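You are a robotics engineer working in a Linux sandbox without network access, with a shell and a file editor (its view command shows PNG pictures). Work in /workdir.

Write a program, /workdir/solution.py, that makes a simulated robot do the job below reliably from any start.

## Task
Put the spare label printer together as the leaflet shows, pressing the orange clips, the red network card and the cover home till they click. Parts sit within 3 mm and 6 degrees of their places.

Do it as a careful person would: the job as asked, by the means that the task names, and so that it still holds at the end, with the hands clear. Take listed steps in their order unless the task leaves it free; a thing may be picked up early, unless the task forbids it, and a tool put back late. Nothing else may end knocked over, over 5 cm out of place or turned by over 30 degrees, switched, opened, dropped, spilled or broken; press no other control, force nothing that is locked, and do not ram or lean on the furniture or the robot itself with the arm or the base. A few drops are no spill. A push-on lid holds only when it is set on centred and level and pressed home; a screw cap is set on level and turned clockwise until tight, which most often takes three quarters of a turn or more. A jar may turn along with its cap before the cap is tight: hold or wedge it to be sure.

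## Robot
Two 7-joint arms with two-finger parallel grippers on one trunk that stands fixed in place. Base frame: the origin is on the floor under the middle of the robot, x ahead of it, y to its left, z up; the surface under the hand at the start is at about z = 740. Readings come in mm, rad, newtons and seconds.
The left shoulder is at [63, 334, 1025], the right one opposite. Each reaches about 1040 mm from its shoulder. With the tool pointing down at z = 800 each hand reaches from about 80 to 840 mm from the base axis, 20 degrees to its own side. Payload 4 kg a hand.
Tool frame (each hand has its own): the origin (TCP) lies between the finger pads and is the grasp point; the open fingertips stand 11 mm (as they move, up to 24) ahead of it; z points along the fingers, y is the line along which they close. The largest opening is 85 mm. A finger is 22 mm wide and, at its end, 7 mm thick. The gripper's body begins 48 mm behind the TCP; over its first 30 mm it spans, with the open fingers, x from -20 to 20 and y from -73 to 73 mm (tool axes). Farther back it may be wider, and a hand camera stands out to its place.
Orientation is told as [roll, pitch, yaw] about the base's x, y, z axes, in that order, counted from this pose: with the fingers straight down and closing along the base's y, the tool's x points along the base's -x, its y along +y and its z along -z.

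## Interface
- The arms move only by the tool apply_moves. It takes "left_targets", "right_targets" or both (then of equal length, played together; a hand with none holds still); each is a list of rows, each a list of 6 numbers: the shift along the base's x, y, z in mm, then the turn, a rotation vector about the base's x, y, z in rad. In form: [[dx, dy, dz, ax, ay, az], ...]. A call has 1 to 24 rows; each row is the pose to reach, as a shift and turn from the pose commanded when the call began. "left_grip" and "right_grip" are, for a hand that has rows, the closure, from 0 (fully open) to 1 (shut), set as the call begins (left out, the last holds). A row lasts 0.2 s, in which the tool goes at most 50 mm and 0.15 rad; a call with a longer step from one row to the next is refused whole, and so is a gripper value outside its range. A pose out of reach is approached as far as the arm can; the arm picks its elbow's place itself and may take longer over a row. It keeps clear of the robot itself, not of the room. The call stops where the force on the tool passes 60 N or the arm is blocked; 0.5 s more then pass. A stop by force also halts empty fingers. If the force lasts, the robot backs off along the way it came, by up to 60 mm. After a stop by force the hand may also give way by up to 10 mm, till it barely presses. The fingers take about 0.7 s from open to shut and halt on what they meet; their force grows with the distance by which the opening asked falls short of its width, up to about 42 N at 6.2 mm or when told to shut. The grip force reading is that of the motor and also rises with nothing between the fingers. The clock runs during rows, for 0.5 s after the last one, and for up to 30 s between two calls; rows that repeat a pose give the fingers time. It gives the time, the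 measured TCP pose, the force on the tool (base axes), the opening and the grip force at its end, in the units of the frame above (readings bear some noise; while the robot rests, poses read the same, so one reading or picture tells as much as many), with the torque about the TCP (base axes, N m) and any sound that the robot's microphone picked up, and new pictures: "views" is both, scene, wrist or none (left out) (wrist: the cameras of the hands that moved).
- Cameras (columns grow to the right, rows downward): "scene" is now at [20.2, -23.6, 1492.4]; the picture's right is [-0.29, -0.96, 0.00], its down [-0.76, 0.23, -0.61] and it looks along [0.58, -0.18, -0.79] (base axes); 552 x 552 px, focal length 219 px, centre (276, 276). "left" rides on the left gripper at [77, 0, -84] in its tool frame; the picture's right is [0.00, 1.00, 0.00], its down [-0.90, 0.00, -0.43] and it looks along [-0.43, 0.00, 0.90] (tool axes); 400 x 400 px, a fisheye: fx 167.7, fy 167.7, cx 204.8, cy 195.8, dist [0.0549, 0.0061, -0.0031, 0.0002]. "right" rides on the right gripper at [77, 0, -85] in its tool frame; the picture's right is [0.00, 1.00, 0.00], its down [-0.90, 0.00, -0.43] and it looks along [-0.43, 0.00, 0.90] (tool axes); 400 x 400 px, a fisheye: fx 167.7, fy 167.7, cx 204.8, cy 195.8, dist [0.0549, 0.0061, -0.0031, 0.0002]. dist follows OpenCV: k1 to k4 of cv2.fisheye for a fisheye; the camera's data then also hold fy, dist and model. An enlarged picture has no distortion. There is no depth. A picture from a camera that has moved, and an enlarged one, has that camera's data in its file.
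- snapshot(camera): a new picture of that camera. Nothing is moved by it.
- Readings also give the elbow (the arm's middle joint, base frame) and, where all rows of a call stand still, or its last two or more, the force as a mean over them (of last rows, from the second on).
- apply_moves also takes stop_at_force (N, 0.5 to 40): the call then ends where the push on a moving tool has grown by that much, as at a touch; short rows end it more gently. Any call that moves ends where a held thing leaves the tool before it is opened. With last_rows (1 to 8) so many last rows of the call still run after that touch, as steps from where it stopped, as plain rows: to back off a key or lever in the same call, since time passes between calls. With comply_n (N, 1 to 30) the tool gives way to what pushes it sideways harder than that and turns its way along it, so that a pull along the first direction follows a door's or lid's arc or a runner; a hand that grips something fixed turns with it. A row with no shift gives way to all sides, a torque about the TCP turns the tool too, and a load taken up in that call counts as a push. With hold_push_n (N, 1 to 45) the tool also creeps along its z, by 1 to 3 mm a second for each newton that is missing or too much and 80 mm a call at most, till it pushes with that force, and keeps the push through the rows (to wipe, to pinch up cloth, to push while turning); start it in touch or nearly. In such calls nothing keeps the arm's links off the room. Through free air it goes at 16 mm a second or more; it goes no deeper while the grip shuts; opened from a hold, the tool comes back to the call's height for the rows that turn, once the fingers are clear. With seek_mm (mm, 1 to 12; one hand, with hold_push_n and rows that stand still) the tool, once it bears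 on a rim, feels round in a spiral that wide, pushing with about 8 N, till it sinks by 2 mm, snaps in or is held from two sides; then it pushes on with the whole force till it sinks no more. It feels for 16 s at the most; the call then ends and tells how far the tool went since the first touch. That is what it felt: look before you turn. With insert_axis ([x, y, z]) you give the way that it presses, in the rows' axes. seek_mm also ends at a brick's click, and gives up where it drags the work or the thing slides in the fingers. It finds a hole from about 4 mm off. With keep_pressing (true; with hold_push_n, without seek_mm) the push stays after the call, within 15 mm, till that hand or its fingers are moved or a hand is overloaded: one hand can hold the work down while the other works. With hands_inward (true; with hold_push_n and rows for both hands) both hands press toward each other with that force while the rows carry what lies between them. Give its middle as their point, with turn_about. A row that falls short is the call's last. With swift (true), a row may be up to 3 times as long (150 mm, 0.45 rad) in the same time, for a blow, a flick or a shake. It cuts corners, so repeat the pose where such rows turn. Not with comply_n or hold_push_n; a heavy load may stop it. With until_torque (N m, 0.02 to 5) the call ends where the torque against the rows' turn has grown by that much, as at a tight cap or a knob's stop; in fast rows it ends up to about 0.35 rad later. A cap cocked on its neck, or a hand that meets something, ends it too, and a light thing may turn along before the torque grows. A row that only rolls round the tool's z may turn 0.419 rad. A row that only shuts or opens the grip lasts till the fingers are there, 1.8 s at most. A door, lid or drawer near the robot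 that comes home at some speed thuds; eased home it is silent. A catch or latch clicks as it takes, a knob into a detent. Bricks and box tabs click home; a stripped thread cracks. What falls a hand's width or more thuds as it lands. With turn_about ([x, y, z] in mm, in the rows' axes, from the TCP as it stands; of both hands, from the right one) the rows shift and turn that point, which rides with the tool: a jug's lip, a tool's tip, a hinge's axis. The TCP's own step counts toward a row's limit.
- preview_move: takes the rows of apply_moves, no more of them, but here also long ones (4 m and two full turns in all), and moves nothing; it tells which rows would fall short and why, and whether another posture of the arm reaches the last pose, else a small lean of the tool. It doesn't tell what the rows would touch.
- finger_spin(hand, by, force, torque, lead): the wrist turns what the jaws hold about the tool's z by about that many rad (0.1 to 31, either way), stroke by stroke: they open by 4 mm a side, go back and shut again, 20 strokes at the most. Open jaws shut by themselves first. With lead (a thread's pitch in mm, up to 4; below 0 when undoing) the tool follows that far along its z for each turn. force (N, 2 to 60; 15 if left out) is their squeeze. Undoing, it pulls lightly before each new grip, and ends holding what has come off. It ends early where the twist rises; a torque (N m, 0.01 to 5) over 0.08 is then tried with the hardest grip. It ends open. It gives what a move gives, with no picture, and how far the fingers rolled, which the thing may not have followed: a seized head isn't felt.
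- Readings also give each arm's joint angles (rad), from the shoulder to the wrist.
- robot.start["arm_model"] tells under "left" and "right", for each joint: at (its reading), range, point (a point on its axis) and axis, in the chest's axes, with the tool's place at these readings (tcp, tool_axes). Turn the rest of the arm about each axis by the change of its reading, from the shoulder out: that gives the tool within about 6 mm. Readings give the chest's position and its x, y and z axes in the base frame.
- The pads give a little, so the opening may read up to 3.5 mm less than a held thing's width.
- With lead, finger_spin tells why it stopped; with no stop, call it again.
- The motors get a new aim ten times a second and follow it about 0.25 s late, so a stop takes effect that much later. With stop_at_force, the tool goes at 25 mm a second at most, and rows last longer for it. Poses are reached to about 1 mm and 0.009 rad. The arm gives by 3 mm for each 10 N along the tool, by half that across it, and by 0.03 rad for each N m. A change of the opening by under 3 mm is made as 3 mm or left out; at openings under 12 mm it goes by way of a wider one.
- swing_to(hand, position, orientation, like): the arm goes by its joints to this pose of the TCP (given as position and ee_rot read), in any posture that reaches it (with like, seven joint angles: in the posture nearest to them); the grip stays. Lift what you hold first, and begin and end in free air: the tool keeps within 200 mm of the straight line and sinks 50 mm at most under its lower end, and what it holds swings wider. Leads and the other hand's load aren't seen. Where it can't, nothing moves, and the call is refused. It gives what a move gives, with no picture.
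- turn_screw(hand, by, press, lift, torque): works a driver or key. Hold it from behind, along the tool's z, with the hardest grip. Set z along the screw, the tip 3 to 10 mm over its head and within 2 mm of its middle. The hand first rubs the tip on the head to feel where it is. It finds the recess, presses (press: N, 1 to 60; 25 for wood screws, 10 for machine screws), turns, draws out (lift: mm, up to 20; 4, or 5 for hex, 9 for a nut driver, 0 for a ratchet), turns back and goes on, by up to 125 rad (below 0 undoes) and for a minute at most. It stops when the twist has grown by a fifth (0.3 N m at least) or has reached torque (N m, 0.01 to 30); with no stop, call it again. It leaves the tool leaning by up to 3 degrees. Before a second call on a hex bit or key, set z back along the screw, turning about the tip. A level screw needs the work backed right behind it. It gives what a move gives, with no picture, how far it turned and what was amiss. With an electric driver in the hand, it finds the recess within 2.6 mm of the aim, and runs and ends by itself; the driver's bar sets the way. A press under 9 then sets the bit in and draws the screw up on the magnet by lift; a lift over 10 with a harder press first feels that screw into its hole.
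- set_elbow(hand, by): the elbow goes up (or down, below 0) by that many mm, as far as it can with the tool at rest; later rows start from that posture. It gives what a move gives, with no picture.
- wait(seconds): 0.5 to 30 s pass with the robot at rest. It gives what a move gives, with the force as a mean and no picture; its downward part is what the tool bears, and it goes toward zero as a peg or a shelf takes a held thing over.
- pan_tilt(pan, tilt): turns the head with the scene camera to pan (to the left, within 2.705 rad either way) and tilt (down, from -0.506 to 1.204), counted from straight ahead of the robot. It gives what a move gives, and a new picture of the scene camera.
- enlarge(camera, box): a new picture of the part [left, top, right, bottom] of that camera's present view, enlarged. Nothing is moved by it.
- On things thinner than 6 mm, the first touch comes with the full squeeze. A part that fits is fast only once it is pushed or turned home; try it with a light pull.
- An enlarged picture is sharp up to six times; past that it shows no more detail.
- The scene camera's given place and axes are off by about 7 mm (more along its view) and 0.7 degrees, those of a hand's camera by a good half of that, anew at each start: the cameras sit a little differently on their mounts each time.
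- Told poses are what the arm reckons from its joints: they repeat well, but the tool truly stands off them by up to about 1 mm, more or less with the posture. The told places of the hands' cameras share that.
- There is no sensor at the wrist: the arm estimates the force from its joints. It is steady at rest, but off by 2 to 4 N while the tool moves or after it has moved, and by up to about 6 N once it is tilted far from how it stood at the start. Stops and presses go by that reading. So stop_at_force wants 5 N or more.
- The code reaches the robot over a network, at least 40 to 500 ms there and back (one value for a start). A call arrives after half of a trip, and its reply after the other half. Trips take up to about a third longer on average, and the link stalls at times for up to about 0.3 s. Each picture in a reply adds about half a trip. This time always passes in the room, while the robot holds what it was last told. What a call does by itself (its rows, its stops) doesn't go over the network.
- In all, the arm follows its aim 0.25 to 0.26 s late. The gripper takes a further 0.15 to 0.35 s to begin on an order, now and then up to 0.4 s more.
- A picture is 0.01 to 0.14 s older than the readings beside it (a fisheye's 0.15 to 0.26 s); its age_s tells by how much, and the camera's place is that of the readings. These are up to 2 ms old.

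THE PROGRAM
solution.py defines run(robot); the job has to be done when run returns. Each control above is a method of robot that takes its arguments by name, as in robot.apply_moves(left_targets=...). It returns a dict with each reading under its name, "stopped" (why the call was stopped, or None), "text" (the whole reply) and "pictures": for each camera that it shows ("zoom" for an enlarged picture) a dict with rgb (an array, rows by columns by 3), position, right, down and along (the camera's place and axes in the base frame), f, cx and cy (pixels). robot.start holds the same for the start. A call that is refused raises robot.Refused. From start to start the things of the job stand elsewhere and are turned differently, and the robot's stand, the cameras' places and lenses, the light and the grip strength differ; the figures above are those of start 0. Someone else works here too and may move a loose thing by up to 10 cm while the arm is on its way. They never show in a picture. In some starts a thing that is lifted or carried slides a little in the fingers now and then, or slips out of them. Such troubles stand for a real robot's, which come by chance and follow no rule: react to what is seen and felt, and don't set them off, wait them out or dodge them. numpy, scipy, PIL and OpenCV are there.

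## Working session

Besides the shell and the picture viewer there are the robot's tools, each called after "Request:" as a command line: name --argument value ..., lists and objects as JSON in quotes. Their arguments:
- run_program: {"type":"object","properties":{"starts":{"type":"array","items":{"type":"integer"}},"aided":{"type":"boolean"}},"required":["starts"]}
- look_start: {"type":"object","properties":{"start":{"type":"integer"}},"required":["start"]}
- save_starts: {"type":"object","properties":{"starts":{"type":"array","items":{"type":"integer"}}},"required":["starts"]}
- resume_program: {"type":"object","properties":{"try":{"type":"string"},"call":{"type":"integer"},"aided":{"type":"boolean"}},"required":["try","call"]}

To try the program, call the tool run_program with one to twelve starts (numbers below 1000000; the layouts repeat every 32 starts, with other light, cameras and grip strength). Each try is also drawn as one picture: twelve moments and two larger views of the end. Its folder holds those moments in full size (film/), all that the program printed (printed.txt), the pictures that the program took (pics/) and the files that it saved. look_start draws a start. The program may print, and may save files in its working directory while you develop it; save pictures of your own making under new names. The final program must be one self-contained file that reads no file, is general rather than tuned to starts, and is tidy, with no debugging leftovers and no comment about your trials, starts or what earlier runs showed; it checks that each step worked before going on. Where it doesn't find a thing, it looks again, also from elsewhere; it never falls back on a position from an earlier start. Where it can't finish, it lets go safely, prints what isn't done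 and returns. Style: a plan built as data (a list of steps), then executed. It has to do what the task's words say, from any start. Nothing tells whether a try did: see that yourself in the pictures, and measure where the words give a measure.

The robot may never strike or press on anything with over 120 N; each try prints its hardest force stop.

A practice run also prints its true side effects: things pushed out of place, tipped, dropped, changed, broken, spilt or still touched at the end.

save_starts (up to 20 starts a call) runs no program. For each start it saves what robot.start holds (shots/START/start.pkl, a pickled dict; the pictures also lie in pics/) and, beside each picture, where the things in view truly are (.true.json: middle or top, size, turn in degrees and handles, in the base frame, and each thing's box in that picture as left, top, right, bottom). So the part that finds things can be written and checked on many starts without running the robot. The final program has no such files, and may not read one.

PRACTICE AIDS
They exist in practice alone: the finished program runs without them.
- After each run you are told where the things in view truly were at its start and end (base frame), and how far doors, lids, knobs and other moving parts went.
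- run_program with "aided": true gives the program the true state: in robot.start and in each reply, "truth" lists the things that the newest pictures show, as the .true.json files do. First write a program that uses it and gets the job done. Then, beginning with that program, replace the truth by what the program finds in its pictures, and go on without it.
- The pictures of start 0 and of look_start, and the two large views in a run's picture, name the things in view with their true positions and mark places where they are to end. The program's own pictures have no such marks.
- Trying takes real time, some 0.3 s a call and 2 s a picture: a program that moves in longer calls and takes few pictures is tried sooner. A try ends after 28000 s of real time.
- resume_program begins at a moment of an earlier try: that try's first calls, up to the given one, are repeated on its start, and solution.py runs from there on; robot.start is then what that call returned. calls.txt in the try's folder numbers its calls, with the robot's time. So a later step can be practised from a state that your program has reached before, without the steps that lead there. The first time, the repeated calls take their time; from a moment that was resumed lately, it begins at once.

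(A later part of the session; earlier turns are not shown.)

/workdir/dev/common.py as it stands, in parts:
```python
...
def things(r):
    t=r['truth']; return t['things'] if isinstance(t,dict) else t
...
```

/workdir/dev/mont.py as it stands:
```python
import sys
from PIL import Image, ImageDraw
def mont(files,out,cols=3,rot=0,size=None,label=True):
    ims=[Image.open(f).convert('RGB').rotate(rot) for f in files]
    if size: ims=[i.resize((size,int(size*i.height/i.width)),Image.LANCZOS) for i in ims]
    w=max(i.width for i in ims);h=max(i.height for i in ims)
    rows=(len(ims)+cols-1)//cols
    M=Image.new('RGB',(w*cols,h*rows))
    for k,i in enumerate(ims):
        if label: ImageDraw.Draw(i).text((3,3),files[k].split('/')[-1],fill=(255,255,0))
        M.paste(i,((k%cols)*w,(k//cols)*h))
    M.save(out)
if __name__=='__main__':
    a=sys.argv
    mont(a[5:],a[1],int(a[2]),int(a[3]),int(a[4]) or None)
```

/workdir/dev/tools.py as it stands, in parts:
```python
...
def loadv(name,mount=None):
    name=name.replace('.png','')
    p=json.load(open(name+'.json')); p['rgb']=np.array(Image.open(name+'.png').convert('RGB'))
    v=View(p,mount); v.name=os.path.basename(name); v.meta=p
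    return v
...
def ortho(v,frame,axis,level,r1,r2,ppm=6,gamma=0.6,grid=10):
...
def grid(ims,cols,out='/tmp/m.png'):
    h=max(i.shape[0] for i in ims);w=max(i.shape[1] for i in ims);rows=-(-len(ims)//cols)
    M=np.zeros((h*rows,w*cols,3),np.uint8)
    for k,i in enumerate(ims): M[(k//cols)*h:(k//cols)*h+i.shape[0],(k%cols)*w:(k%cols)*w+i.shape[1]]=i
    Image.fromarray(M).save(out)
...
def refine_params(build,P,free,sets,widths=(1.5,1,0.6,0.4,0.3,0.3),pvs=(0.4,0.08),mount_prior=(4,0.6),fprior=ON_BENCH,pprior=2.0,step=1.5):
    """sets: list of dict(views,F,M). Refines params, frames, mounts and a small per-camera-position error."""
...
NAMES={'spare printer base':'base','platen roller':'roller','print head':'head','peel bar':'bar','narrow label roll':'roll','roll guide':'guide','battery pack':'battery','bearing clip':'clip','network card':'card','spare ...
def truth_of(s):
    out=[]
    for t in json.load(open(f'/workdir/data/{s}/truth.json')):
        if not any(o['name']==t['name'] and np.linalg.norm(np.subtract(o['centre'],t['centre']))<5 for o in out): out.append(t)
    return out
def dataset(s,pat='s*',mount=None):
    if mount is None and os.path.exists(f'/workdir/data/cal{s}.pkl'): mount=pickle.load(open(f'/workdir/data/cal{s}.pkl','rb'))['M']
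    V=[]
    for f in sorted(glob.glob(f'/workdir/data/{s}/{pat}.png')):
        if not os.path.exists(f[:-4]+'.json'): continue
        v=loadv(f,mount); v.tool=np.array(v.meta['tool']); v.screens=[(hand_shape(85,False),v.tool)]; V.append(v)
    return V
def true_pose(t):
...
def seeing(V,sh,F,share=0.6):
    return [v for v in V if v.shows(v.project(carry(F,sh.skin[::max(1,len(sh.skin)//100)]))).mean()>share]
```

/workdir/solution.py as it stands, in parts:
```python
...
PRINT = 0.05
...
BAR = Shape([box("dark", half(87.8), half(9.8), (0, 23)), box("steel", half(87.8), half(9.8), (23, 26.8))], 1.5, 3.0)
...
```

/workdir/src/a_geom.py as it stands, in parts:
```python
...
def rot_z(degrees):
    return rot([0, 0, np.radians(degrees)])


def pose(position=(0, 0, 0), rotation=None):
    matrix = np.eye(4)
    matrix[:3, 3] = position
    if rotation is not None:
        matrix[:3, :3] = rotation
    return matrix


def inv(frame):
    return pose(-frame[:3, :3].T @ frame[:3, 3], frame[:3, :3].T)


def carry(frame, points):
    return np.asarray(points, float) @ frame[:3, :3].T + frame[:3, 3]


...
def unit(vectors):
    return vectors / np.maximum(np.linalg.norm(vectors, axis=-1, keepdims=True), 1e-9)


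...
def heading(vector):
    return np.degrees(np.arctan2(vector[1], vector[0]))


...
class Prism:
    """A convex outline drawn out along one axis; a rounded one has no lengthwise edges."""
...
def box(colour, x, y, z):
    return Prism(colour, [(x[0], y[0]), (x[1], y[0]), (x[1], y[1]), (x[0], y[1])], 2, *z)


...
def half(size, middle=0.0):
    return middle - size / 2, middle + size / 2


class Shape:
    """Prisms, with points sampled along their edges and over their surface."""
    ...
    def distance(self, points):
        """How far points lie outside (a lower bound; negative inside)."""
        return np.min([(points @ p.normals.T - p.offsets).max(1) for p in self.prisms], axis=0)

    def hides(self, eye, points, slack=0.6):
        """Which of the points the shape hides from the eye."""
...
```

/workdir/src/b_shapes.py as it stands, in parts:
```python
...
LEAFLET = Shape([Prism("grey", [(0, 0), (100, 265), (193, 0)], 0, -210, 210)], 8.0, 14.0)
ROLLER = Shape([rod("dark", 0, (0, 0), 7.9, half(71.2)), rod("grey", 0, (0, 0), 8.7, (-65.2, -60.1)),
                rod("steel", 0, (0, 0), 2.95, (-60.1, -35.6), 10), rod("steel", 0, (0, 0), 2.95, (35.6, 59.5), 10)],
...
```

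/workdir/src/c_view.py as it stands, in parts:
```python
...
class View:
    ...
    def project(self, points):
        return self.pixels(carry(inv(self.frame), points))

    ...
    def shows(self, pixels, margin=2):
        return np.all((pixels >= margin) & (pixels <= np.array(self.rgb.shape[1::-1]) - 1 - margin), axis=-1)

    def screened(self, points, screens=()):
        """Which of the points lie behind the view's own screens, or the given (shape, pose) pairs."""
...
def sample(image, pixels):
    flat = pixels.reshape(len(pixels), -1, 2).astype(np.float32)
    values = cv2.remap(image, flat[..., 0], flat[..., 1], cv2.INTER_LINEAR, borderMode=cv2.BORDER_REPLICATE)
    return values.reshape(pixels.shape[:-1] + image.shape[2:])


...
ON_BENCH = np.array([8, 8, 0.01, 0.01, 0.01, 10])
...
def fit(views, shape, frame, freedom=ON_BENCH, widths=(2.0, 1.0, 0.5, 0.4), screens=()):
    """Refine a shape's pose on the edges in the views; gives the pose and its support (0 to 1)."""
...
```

View /tmp/m.png

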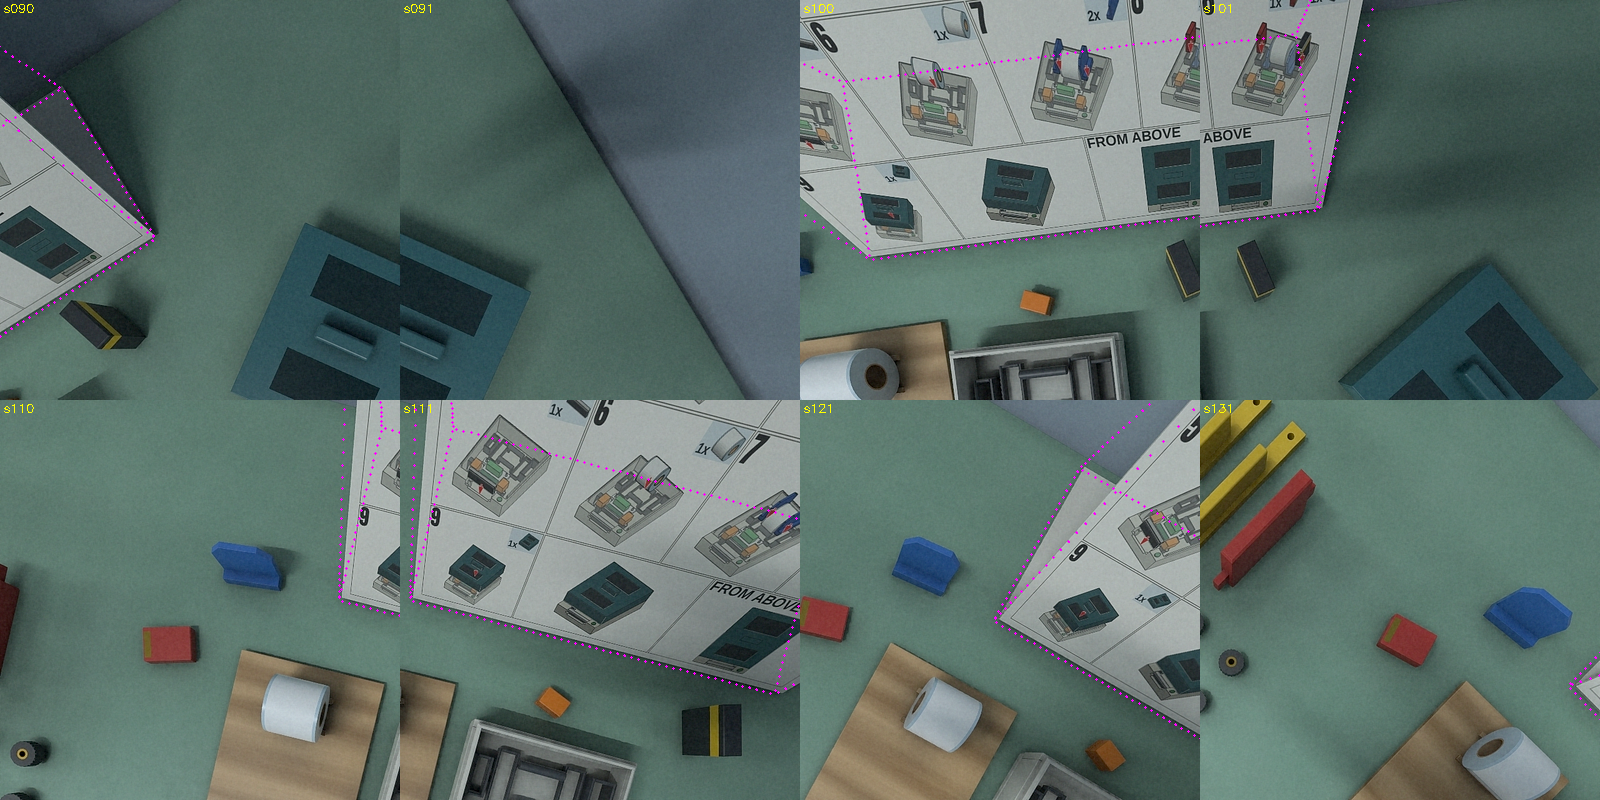

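```bash
cd /workdir && cat > /tmp/b.py <<'EOF'
exec(open('dev/tools.py').read())
import io,contextlib
def q(*a,**k):
    buf=io.StringIO()
    with contextlib.redirect_stdout(buf): P=refine_params(*a,**k)
    print([l for l in buf.getvalue().split('\n') if 'rms' not in l][-3:]); return P
def build(P): return [Prism("grey", [(P['y0'], P['z0']), (P['yt'], 265), (193, P['z0'])], 0, -P['w'], P['w'])]
sets=[]
for s in (0,2,5,9):
    T=truth_of(s); V=dataset(s); t=next(t for t in T if 'leaf' in t['name']); sh,L=true_pose(t)
    sets.append(dict(views=seeing(V,sh,L,0.03),F=L,M=V[0].mount,fprior=np.array([1,1,.01,.01,.01,.3])))
q(build,dict(y0=0,z0=1,yt=180,w=210),['y0','yt','w','z0'],sets,widths=(5,4,3,2,1,0.7),mount_prior=(0.05,0.01),pprior=10,step=4)
def build(P): return [box("wood", half(P['a']), half(P['b']), (0, P['h']))]+[box("wood", half(P['l1']), half(P['w1'], P['c1']+k*P['d1']), (P['h'], 12)) for k in(-1,1)]+[box("wood", half(60), half(6, P['c2']+k*P['d2']), (P['h'], 12)) for k in(-1,1)]
sets=[]
for s in (2,6,7,9,10):
    T=truth_of(s); V=dataset(s); t=next(t for t in T if 'board' in t['name']); sh,L=true_pose(t)
    W=seeing(V,sh,L,0.2)
    for v in W: v.screens+=[true_pose(t) for t in T if t['name'] in('platen roller','narrow label roll')]
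    sets.append(dict(views=W,F=L,M=V[0].mount,fprior=np.array([2,2,.01,.01,.01,.5])))
q(build,dict(a=160,b=250,h=8,l1=50,w1=5,c1=-100,d1=10,c2=75,d2=18),['a','b','h','l1','w1','c1','d1'],sets,widths=(2,1,0.7,0.5),mount_prior=(0.05,0.01),pprior=2,step=2)
for s in range(16):
    T=truth_of(s); V=dataset(s); out=[]
    for t in T:
        if NAMES.get(t['name']) in('roller','roll','clip','card','cover','battery','guide','bar'):
            sh,F=true_pose(t); W=seeing(V,sh,F,0.5); G,sup=fit(W,sh,F,np.array([3,3,3,.01,.01,3]),(2,1.5,1,0.5,0.4)); out.append(f"{NAMES[t['name']]} {G[2,3]-740:.1f}/{sup:.2f}")
    if s<6: print(s,sorted(out))
EOF
python3 /tmp/b.py
```

```text
['0.7 support 0.9', 'y0=1.40(+-0.5), yt=149.42(+-1.0), w=210.46, z0=4.54(+-0.4)', '']
['0.5 support 0.72', 'a=159.80, b=249.78, h=6.84, l1=49.67, w1=4.35, c1=-100.14, d1=9.85', '']
0 ['bar -0.1/0.56', 'battery -0.3/0.83', 'card 5.6/0.79', 'clip -0.5/0.83', 'clip 0.1/0.77', 'cover -0.0/0.69', 'guide -0.2/0.67', 'guide -0.3/0.80', 'roll 36.6/0.81', 'roller 16.8/0.77']
1 ['bar 3.4/0.48', 'battery -0.3/0.71', 'card 5.7/0.70', 'clip -0.2/0.76', 'clip -0.4/0.76', 'cover -0.9/0.72', 'guide 0.1/0.72', 'guide 0.2/0.70', 'roll 36.4/0.72', 'roller 16.4/0.71']
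2 ['bar 0.4/0.54', 'battery 0.0/0.73', 'card 5.4/0.85', 'clip -0.2/0.80', 'clip -0.4/0.72', 'cover -0.7/0.67', 'guide -0.1/0.70', 'guide -0.4/0.66', 'roll 36.8/0.71', 'roller 16.9/0.75']
3 ['bar 0.8/0.62', 'battery -0.9/0.67', 'card 5.0/0.70', 'clip -0.2/0.76', 'clip -0.3/0.77', 'cover -0.7/0.66', 'guide -0.2/0.66', 'guide 0.0/0.59', 'roll 36.3/0.72', 'roller 16.7/0.69']
4 ['bar 1.6/0.65', 'battery -0.1/0.68', 'card 6.0/0.72', 'clip -0.0/0.75', 'clip -0.2/0.75', 'cover -0.5/0.66', 'guide -0.0/0.63', 'guide -0.2/0.61', 'roll 36.7/0.72', 'roller 17.0/0.67']
5 ['bar 0.7/0.57', 'battery -0.4/0.66', 'card 5.7/0.64', 'clip -0.1/0.67', 'clip -0.4/0.72', 'cover -0.7/0.63', 'guide -0.1/0.56', 'guide -0.3/0.58', 'roll 37.1/0.64', 'roller 17.6/0.59']
```

```bash
cd /workdir && python3 - <<'EOF'
s=open('src/b_shapes.py').read()
a=s.index('BOARD = '); b=s.index('ROLLER = ')
s=s[:a]+'''BOARD = Shape([box("wood", half(160), half(250), (0, 7))]
              + [box("wood", half(50), half(4.5, y), (7, 12)) for y in (-110, -90)]
              + [box("wood", half(60), half(6, y), (7, 12)) for y in (57, 93)], 5.0, 8.0)
LEAFLET = Shape([Prism("sheet", [(-96.5, 1), (53, 265), (96.5, 1)], 0, -210, 210)], 8.0, 14.0)
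'''+s[b:]
open('src/b_shapes.py','w').write(s)
EOF
cat > /tmp/c.py <<'EOF'
exec(open('dev/tools.py').read())
data={}
for s in range(16):
    T=truth_of(s); V=dataset(s); things=[]
    for t in T:
        if t['name'] in NAMES or t['name']=='leaflet':
            sh,F=true_pose(t); W=seeing(V,sh,F,0.4 if sh.radius<100 else 0.03)
            fr=ON_BENCH if 'head' not in t['name'] else np.array([3,3,3,6,6,3])
            G,sup=fit(W,sh,F,fr,(3,2,1.5,1,0.5,0.4)); things.append((NAMES.get(t['name'],t['name']),sh,G,sup))
    if not any(t[0]=='board' for t in things): print('no board',s)
    pickle.dump([(n,G,sup) for n,sh,G,sup in things],open(f'data/fit{s}.pkl','wb'))
    rows=[]
    for vi,v in enumerate(V):
        im=cv2.GaussianBlur(v.rgb.astype(np.float32),(0,0),1.0)
        for n,sh,G,sup in things:
            eye=carry(inv(G),v.eye); rays=unit(eye-sh.skin); k=np.flatnonzero((rays*sh.skin_normals).sum(1)>0.25)
            k=k[v.shows(v.project(carry(G,sh.skin[k])))]
            if not len(k): continue
            k=k[~sh.hides(eye,sh.skin[k],0.02)]; w=carry(G,sh.skin[k])
            if not len(k): continue
            ok=~v.screened(w,[(a,b) for _,a,b,_ in things if b is not G and np.linalg.norm(b[:3,3]-G[:3,3])<300]); k,w=k[ok],w[ok]
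            if len(k): rows+=[(n,c,vi,*x) for c,x in zip(sh.skin_colours[k],sample(im,v.project(w)))]
        P=np.stack(np.meshgrid(np.arange(260,900,9.),np.arange(-760,60,9.),[740.]),-1).reshape(-1,3); P=P[v.shows(v.project(P))]
        if len(P):
            P=P[~v.screened(P,[(a,b) for _,a,b,_ in things])]
            for n,sh,G,_ in things:
                if len(P): P=P[sh.distance(carry(inv(G),P))>2]
            if len(P): rows+=[('table','table',vi,*x) for x in sample(im,v.project(P))]
    data[s]=dict(name=np.array([r[0] for r in rows]),col=np.array([r[1] for r in rows]),view=np.array([r[2] for r in rows]),rgb=np.array([r[3:] for r in rows]))
    print(s,np.median(data[s]['rgb'][data[s]['col']=='table'],0),' '.join(f'{n}:{sup:.2f}' for n,_,_,sup in things if sup<0.55))
pickle.dump(data,open('data/colours.pkl','wb'))
EOF
python3 /tmp/c.py; python3 -c "import matplotlib; print(matplotlib.__version__)"
```

```text
0 [ 68.55469 100.19795  93.98581] 
1 [ 71.79913  103.79082   96.688385] bar:0.50
2 [70.27672 98.04346 87.86935] bar:0.53 board:0.54
3 [ 86.51102 118.36053 109.51343] board:0.52
4 [ 80.99228 106.54135  89.91529] board:0.54
5 [71.767395 97.63009  87.61427 ] base:0.53 bar:0.55 board:0.49
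6 [ 76.163666 103.41571   91.24363 ] 
7 [ 70.32398 104.3734  101.21257] board:0.52
8 [ 79.22996  106.767975  94.02948 ] board:0.54
9 [62.269455 89.05505  79.605774] bar:0.52 guide:0.52 board:0.51
10 [62.49572  84.37097  70.469864] bar:0.47
11 [ 80.10002 109.84006 102.68416] bar:0.54
12 [ 73.42075  100.09981   86.370705] guide:0.51 board:0.50
13 [ 72.73718 103.76257  91.52522] bar:0.53
14 [ 72.46789  101.19924   96.474884] 
15 [ 87.039276 121.06229  106.90757 ] bar:0.49Traceback (most recent call last):
  File "<string>", line 1, in <module>
    import matplotlib; print(matplotlib.__version__)
    ^^^^^^^^^^^^^^^^^
ModuleNotFoundError: No module named 'matplotlib'
```

```bash
cd /workdir && cat > /tmp/c2.py <<'EOF'
import pickle,numpy as np,cv2
from PIL import Image
D=pickle.load(open('data/colours.pkl','rb'))
F=[];C=[]
for s,d in D.items():
    L=np.log(d['rgb']+4); w=np.median(L[d['col']=='table'],0)
    # per-view level
    lev=np.zeros(len(L))
    for v in np.unique(d['view']):
        m=(d['view']==v); t=m&(d['col']=='table')
        lev[m]=np.median((L[t]-w).mean(1)) if t.sum()>30 else 0
    if s<4: print(np.round([lev[d['view']==v][0] for v in np.unique(d['view'])],1))
    L=L-w; F.append(np.c_[L[:,0]-L[:,1],L[:,2]-L[:,1],L.mean(1),L.mean(1)-lev]); C.append(np.char.add(np.char.add(d['col'],'/'),d['name']))
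F=np.vstack(F);C=np.concatenate(C)
im=np.zeros((900,1600,3),np.uint8)
cols=dict(table=(0,160,0),wood=(160,110,60),orange=(255,140,0),red=(255,0,0),blue=(60,60,255),yellow=(255,255,0),green=(0,255,0),teal=(0,200,200),dark=(110,60,130),grey=(170,170,170),paper=(255,255,255),steel=(255,0,255),pine=(0,100,60),pane=(0,80,160),sheet=(120,120,120),bore=(90,40,0))
rng=np.random.default_rng(0)
for c in np.unique(C):
    f=F[C==c]; q=np.percentile(f,[10,50,90],axis=0)
    print(f'{c:16s}{len(f):7d}',' | '.join(' '.join(f'{x:5.2f}' for x in q[:,k]) for k in range(4)))
    f=f[rng.choice(len(f),min(len(f),1500),replace=False)]
    for x in f:
        col=cols[c.split('/')[0]]
        im[int(np.clip(500-x[1]*350,0,899)),int(np.clip(300+x[0]*300,0,899))]=col
        im[int(np.clip(400-x[2]*220,0,899)),int(np.clip(1150+x[0]*300,900,1599))]=col
Image.fromarray(cv2.dilate(im,np.ones((2,2),np.uint8))).save('/tmp/m.png')
EOF
python3 /tmp/c2.py
```

```text
[ 0.  -0.   0.2 -0.1  0.2  0.   0.2 -0.   0.1  0.1  0.1  0.1  0.3 -0.1
  0.  -0.   0.  -0.  -0.1 -0.1  0.1 -0.4 -0.1 -0.2  0.1 -0.1  0.  -0.1]
[ 0.  -0.1  0.1 -0.1  0.2  0.   0.2 -0.   0.1  0.1  0.1 -0.   0.2 -0.1
  0.1 -0.1  0.  -0.1 -0.2 -0.1 -0.1 -0.3 -0.  -0.2  0.1 -0.   0.   0. ]
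[ 0.1 -0.1  0.1  0.   0.3 -0.1  0.2 -0.   0.2  0.1  0.2 -0.1  0.2  0.
 -0.1 -0.1  0.  -0.  -0.1 -0.2  0.  -0.3  0.  -0.2  0.1 -0.   0.   0. ]
[ 0.  -0.2  0.2 -0.1  0.2  0.   0.1 -0.   0.  -0.   0.1  0.   0.1 -0.
  0.1 -0.2  0.  -0.  -0.3 -0.2 -0.  -0.5  0.1 -0.1 -0.  -0.1  0.   0. ]
blue/guide        43143 -0.50 -0.34 -0.14 |  0.45  0.63  0.72 | -1.07 -0.63 -0.20 | -1.16 -0.66 -0.22
bore/head           734  0.10  0.21  0.28 |  0.08  0.12  0.15 | -0.57 -0.21  0.20 | -0.57 -0.23  0.16
bore/roll          1738  0.34  0.47  0.53 | -0.25 -0.15  0.01 | -1.80 -1.00 -0.40 | -1.84 -1.05 -0.37
dark/bar          11242 -0.07  0.01  0.07 |  0.03  0.09  0.14 | -1.54 -1.00 -0.63 | -1.63 -1.05 -0.69
dark/base         31266  0.14  0.19  0.23 |  0.11  0.16  0.20 | -1.63 -0.97 -0.54 | -1.62 -0.95 -0.48
dark/battery      23466 -0.06  0.08  0.23 | -0.21  0.09  0.20 | -1.53 -1.11 -0.60 | -1.50 -1.07 -0.59
dark/roller       20727  0.22  0.25  0.38 | -0.02  0.14  0.18 | -1.41 -1.02 -0.68 | -1.45 -1.07 -0.75
green/base          990 -0.52  0.03  0.14 | -0.29 -0.04  0.02 | -0.47 -0.12  0.14 | -0.48 -0.13  0.16
green/head        11288 -0.69 -0.47 -0.12 | -0.51 -0.40 -0.12 | -0.89 -0.36  0.00 | -0.91 -0.34 -0.03
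grey/base        106568  0.18  0.25  0.26 |  0.06  0.09  0.11 | -0.79  0.01  0.42 | -0.79  0.03  0.43
grey/roller        2895  0.25  0.29  0.36 | -0.03  0.05  0.09 | -0.56  0.17  0.58 | -0.67  0.15  0.53
orange/clip       31624  0.57  0.82  0.91 | -0.90 -0.61 -0.28 | -1.02 -0.33  0.02 | -1.02 -0.31  0.02
pane/cover        10695 -0.21 -0.13 -0.07 |  0.21  0.24  0.27 | -1.32 -1.18 -1.06 | -1.23 -1.08 -0.84
paper/roll        19572  0.15  0.23  0.25 |  0.11  0.14  0.18 | -0.22  0.46  0.73 | -0.28  0.48  0.74
pine/head          7120 -0.54 -0.25  0.08 | -0.22 -0.10  0.04 | -0.91 -0.55  0.03 | -0.88 -0.58 -0.01
red/card          23782  0.70  1.15  1.41 | -0.04  0.06  0.10 | -0.94 -0.43  0.03 | -0.97 -0.42 -0.04
sheet/leaflet     17152  0.03  0.26  0.27 |  0.08  0.09  0.15 | -0.67  0.40  0.58 | -0.54  0.51  0.73
steel/bar          8625  0.10  0.20  0.28 |  0.08  0.13  0.18 | -0.28  0.16  0.80 | -0.33  0.09  0.69
steel/base          926  0.20  0.23  0.25 |  0.09  0.11  0.14 | -0.70 -0.27 -0.02 | -0.71 -0.28  0.01
steel/head        20797  0.05  0.19  0.27 |  0.03  0.11  0.15 | -0.33  0.17  0.74 | -0.33  0.17  0.68
steel/roller       8404  0.23  0.27  0.34 |  0.00  0.10  0.14 | -0.45 -0.11  0.36 | -0.51 -0.14  0.29
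table/table      374886 -0.03 -0.00  0.04 | -0.01  0.00  0.02 | -0.32 -0.00  0.17 | -0.25  0.00  0.12
teal/cover        34161 -0.41 -0.35 -0.26 |  0.15  0.21  0.23 | -0.92 -0.58 -0.44 | -0.82 -0.47 -0.26
wood/board        56145  0.44  0.48  0.51 | -0.24 -0.19 -0.14 | -0.44  0.02  0.24 | -0.44  0.00  0.22
yellow/base         688  0.37  0.43  0.47 | -0.89 -0.65 -0.26 | -0.93 -0.65 -0.07 | -0.99 -0.67 -0.11
yellow/battery     2951  0.27  0.36  0.44 | -1.16 -0.78 -0.50 | -0.78 -0.52 -0.23 | -0.77 -0.51 -0.17
yellow/card        2413  0.44  0.57  0.77 | -0.85 -0.63 -0.33 | -0.62 -0.38  0.49 | -0.58 -0.38  0.42
```

View /tmp/m.png

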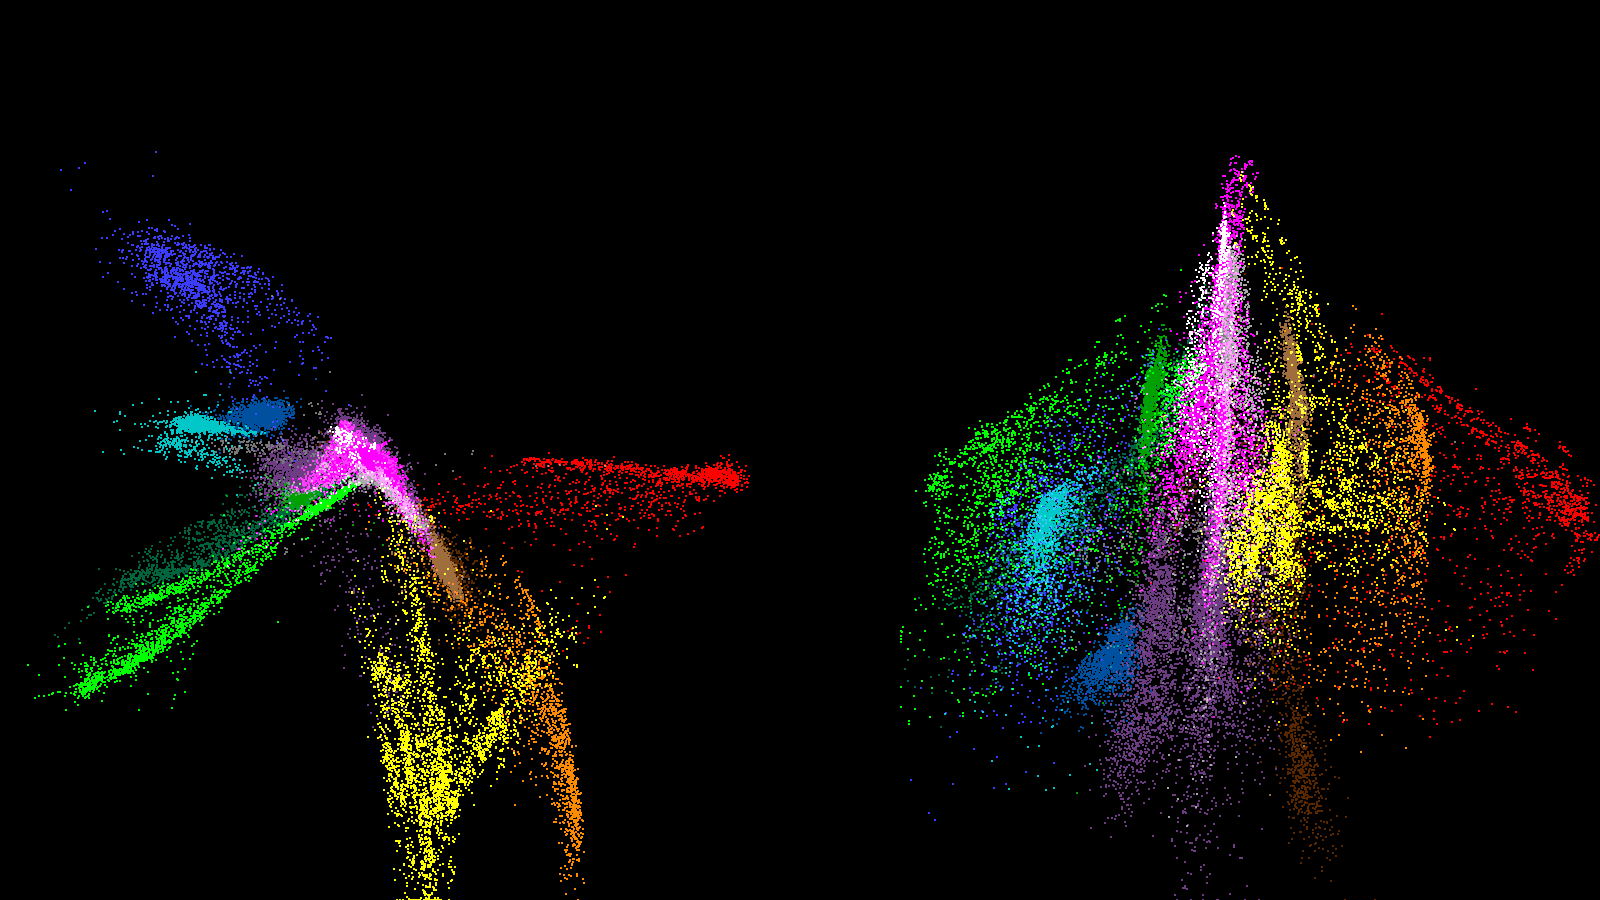

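```bash
cd /workdir && ls runs/007_start14 | grep -v json | tr '\n' ' '; ls runs/010_start10 | grep -v json | tr '\n' ' '; cat > /tmp/c3.py <<'EOF'
import pickle,numpy as np
D=pickle.load(open('data/colours.pkl','rb'))
F=[];C=[]
for s,d in D.items():
    L=np.log(d['rgb']+4); L=L-np.median(L[d['col']=='table'],0)
    F.append(np.c_[L[:,0]-L[:,1]-0.25,L[:,2]-L[:,1]-0.1,L.mean(1)]); C.append(d['col'])
F=np.vstack(F);C=np.concatenate(C)
for n,cs in dict(table=['table'],wood=['wood'],orange=['orange'],red=['red'],blue=['blue'],yellow=['yellow'],green=['green','pine'],teal=['teal','pane'],dark=['dark'],pale=['grey','paper','sheet','steel']).items():
    f=F[np.isin(C,cs)]; m=np.median(f,0); hue=np.arctan2(m[1],m[0]); r=f[:,0]*np.cos(hue)+f[:,1]*np.sin(hue); t=-f[:,0]*np.sin(hue)+f[:,1]*np.cos(hue)
    print(n,round(np.degrees(hue)),[np.round(np.percentile(x,[3,16,50,84,97]),2).tolist() for x in(r,t,f[:,2])])
EOF
python3 /tmp/c3.py; cd runs/007_start14; python3 ../../dev/mont.py /tmp/m.png 4 0 400 $(ls *bar*.png | head -8)
```

```text
bar00.png bar01.png bar10.png bar11.png bar20.png bar21.png bar30.png bar31.png batt00.png batt01.png batt10.png batt11.png batt20.png batt21.png batt30.png batt31.png calls.txt card00.png card01.png card10.png card11.png card20.png card21.png card30.png card31.png clip00.png clip01.png clip10.png clip11.png clip20.png clip21.png clip30.png clip31.png cover20.png cover21.png film film.png guide00.png guide01.png guide10.png guide11.png guide30.png guide31.png head00.png head01.png head10.png head11.png head20.png head21.png head30.png head31.png pics printed.txt roll10.png roll11.png roll20.png roll21.png roll30.png roll31.png roller00.png roller01.png roller10.png roller11.png roller20.png roller21.png roller30.png roller31.png solution.py calls.txt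 film film.png g0.png g1.png g2.png g3.png g3w.png held_card.png held_clip.png held_cover.png held_head.png own0.png own1.png own2.png own3.png pics printed.txt side0.png side1.png side2.png solution.py under_card.png under_clip.png under_cover.png under_head.png table -159 [[0.21, 0.24, 0.27, 0.29, 0.31], [-0.03, -0.01, 0.0, 0.01, 0.02], [-0.64, -0.21, -0.0, 0.14, 0.23]]
wood -52 [[0.24, 0.32, 0.37, 0.41, 0.45], [-0.08, -0.01, 0.0, 0.02, 0.03], [-0.82, -0.31, 0.02, 0.2, 0.31]]
orange -51 [[0.35, 0.6, 0.9, 1.15, 1.26], [-0.18, -0.11, -0.03, 0.05, 0.15], [-1.25, -0.88, -0.33, -0.05, 0.18]]
red -2 [[0.19, 0.56, 0.9, 1.14, 1.2], [-0.19, -0.09, 0.01, 0.03, 0.04], [-1.25, -0.78, -0.43, -0.08, 0.18]]
blue 138 [[0.39, 0.61, 0.79, 0.93, 1.02], [-0.15, -0.07, 0.02, 0.08, 0.14], [-1.31, -0.98, -0.63, -0.31, 0.02]]
yellow -78 [[0.31, 0.6, 0.83, 1.02, 1.35], [-0.15, -0.11, -0.02, 0.2, 0.42], [-0.89, -0.72, -0.47, -0.15, 0.61]]
green -152 [[0.12, 0.35, 0.73, 1.0, 1.14], [-0.11, -0.05, 0.03, 0.12, 0.14], [-1.14, -0.8, -0.42, -0.07, 0.26]]
teal 169 [[0.35, 0.42, 0.59, 0.64, 0.7], [-0.09, -0.05, 0.0, 0.03, 0.09], [-1.33, -1.17, -0.65, -0.48, -0.39]]
dark 152 [[-0.21, 0.02, 0.08, 0.19, 0.28], [-0.07, -0.05, -0.01, 0.15, 0.3], [-1.78, -1.43, -1.02, -0.69, -0.4]]
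pale -124 [[-0.03, -0.01, 0.01, 0.04, 0.12], [-0.15, -0.07, -0.0, 0.02, 0.06], [-1.1, -0.46, 0.09, 0.48, 0.72]]
```

View /tmp/m.png

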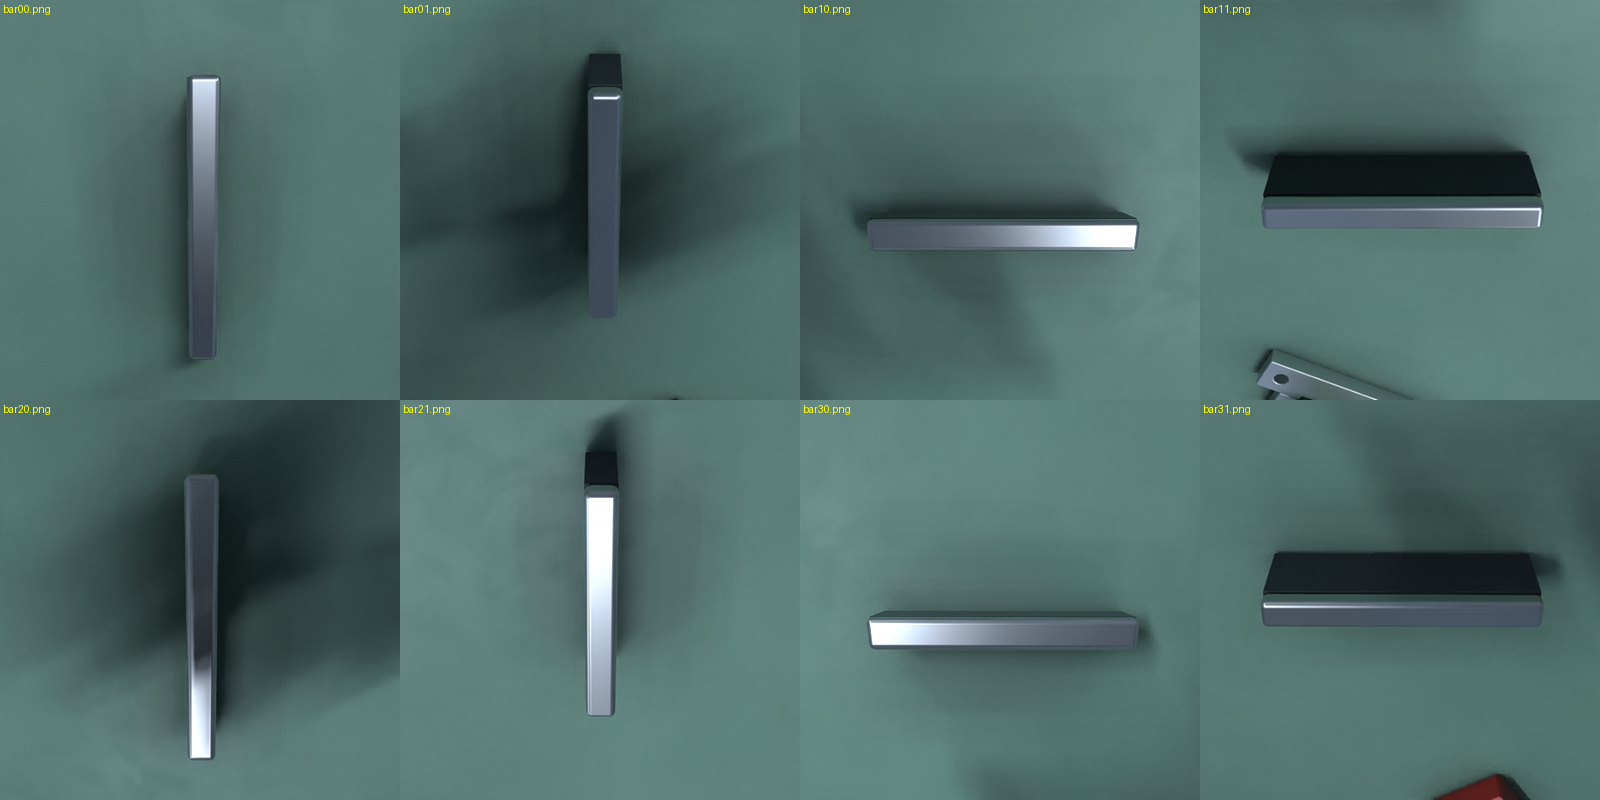

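```bash
cd /workdir && cat >> dev/tools.py <<'EOF'
import io,contextlib
def qfit(*a,**k):
    buf=io.StringIO()
    with contextlib.redirect_stdout(buf): P=refine_params(*a,**k)
    print([l for l in buf.getvalue().split('\n') if 'rms' not in l][-3:-1]); return P
def fitted(s): return [(n,globals()[n.upper()],G) for n,G,sup in pickle.load(open(f'/workdir/data/fit{s}.pkl','rb'))]
def part_sets(name,starts=range(16),share=0.9):
    sets=[]
    for s in starts:
        V=dataset(s)
        for n,sh,G in fitted(s):
            if n==name and (n!='head' or abs(G[2,3]-740)<1.5):
                W=[v for v in seeing(V,sh,G,share)]
                if n=='head': G=pose([*G[:2,3],740],rot_z(heading(G[:3,0])))
                sets.append(dict(views=W,F=G,M=V[0].mount,fprior=np.array([2,2,.3,.01,.01,2]))); break
    return sets
EOF
cat > /tmp/b.py <<'EOF'
exec(open('dev/tools.py').read())
K=dict(widths=(1,0.7,0.5,0.4,0.3),mount_prior=(0.05,0.01),pprior=1,step=2)
def build(P): return [box("dark", half(P['a']), half(P['b']), (0, P['h1'])), box("steel", half(P['a']), half(P['b']), (P['h1'], P['h2'])),box("shine", half(P['a']-2*P['i']), half(P['b']-2*P['i']), (P['h3']-0.05, P['h3']))]
qfit(build,dict(a=88,b=10,h1=24,h2=27,h3=28,i=1),['a','b','h1','h2','h3','i'],part_sets('bar',range(8)),**K)
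def build(P): return [box("orange", half(P['a']), half(P['b']), (0, P['h']))]
qfit(build,dict(a=19.9,b=28.7,h=16.5),['a','b','h'],part_sets('clip',range(10)),**K)
def build(P): return [box("teal", half(P['a']), half(P['b']), (P['z'], P['h'])), box("teal", half(P['ha']), half(P['hb']), (P['h'], P['ht']))]+ [box("pane", half(P['pa']), half(P['pb'], k*P['pc']), (P['h'], P['h'] + PRINT)) for k in (-1,1)]
qfit(build,dict(a=168,b=183,h=45,z=0,ha=53.8,hb=15.6,ht=62,pa=100.2,pb=45,pc=50.3),['a','b','h','ha','hb','ht','pa','pb','pc'],part_sets('cover',range(8),0.5),**K)
EOF
python3 /tmp/b.py; cd runs/010_start10; python3 ../../dev/mont.py /tmp/m.png 4 0 400 under_*.png held_*.png
```

```text
['0.3 support 0.757', 'a=87.74, b=8.94, h1=25.57, h2=25.66, h3=25.55, i=0.05']
['0.3 support 0.838', 'a=19.50, b=28.41, h=16.11']
['0.3 support 0.78', 'a=166.81, b=181.79, h=45.73, ha=54.35, hb=15.08, ht=62.33, pa=99.46, pb=44.60, pc=49.93']
```

View /tmp/m.png

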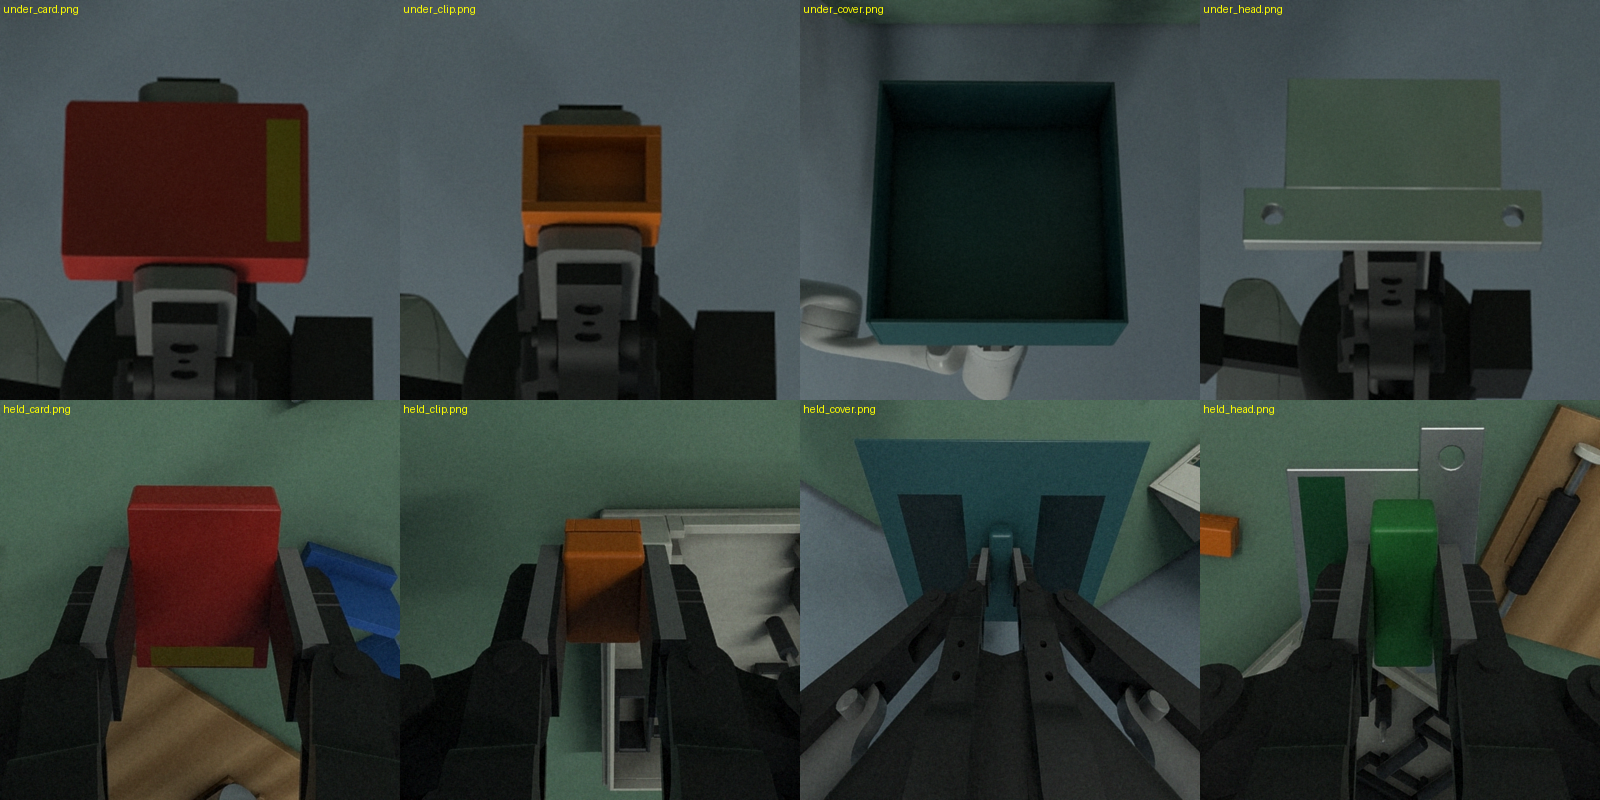

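```bash
cd /workdir && cat > /tmp/b.py <<'EOF'
exec(open('dev/tools.py').read())
M=pickle.load(open('data/cal14.pkl','rb'))['M']
V=[loadv(f,M) for f in sorted(glob.glob('runs/007_start14/bar*.png'))]
G=next(G for n,sh,G in fitted(14) if n=='bar')
def build(P): return [box("dark", half(P['a']), half(P['b']), (0, P['h1'])), box("steel", half(P['a']), half(P['b']), (P['h1'], P['h2'])),box("shine", half(P['a']-2*P['i']), half(P['b']-2*P['i']), (P['h2'], P['h3']))]
P=dict(a=88,b=10,h1=24,h2=27,h3=27.8,i=0.9)
S=Shape(build(P),1.5,50); G,sup=fit(V,S,G,ON_BENCH,(1,.5,.3)); print(sup, fit(V,BAR,G,ON_BENCH,(1,.5,.3))[1])
ims=[ortho(V[k],G,1,y,(20,50),(-3,32),ppm=14,gamma=0.5,grid=2) for k,y in((3,-5),(3,5),(7,5),(7,-5))]+[ortho(V[k],G,0,x,(-15,15),(-3,32),ppm=14,gamma=0.5,grid=2) for k,x in((1,44),(1,-44),(5,44),(5,-44))]
print([carry(inv(G),V[k].eye).round() for k in(3,7,1,5)])
grid(ims,4)
EOF
python3 /tmp/b.py
```

```text
0.43229525684156556 0.5783967530604296
[array([   1., -131.,  178.]), array([ -2., 131., 179.]), array([-131.,   -2.,  179.]), array([130.,   1., 179.])]
```

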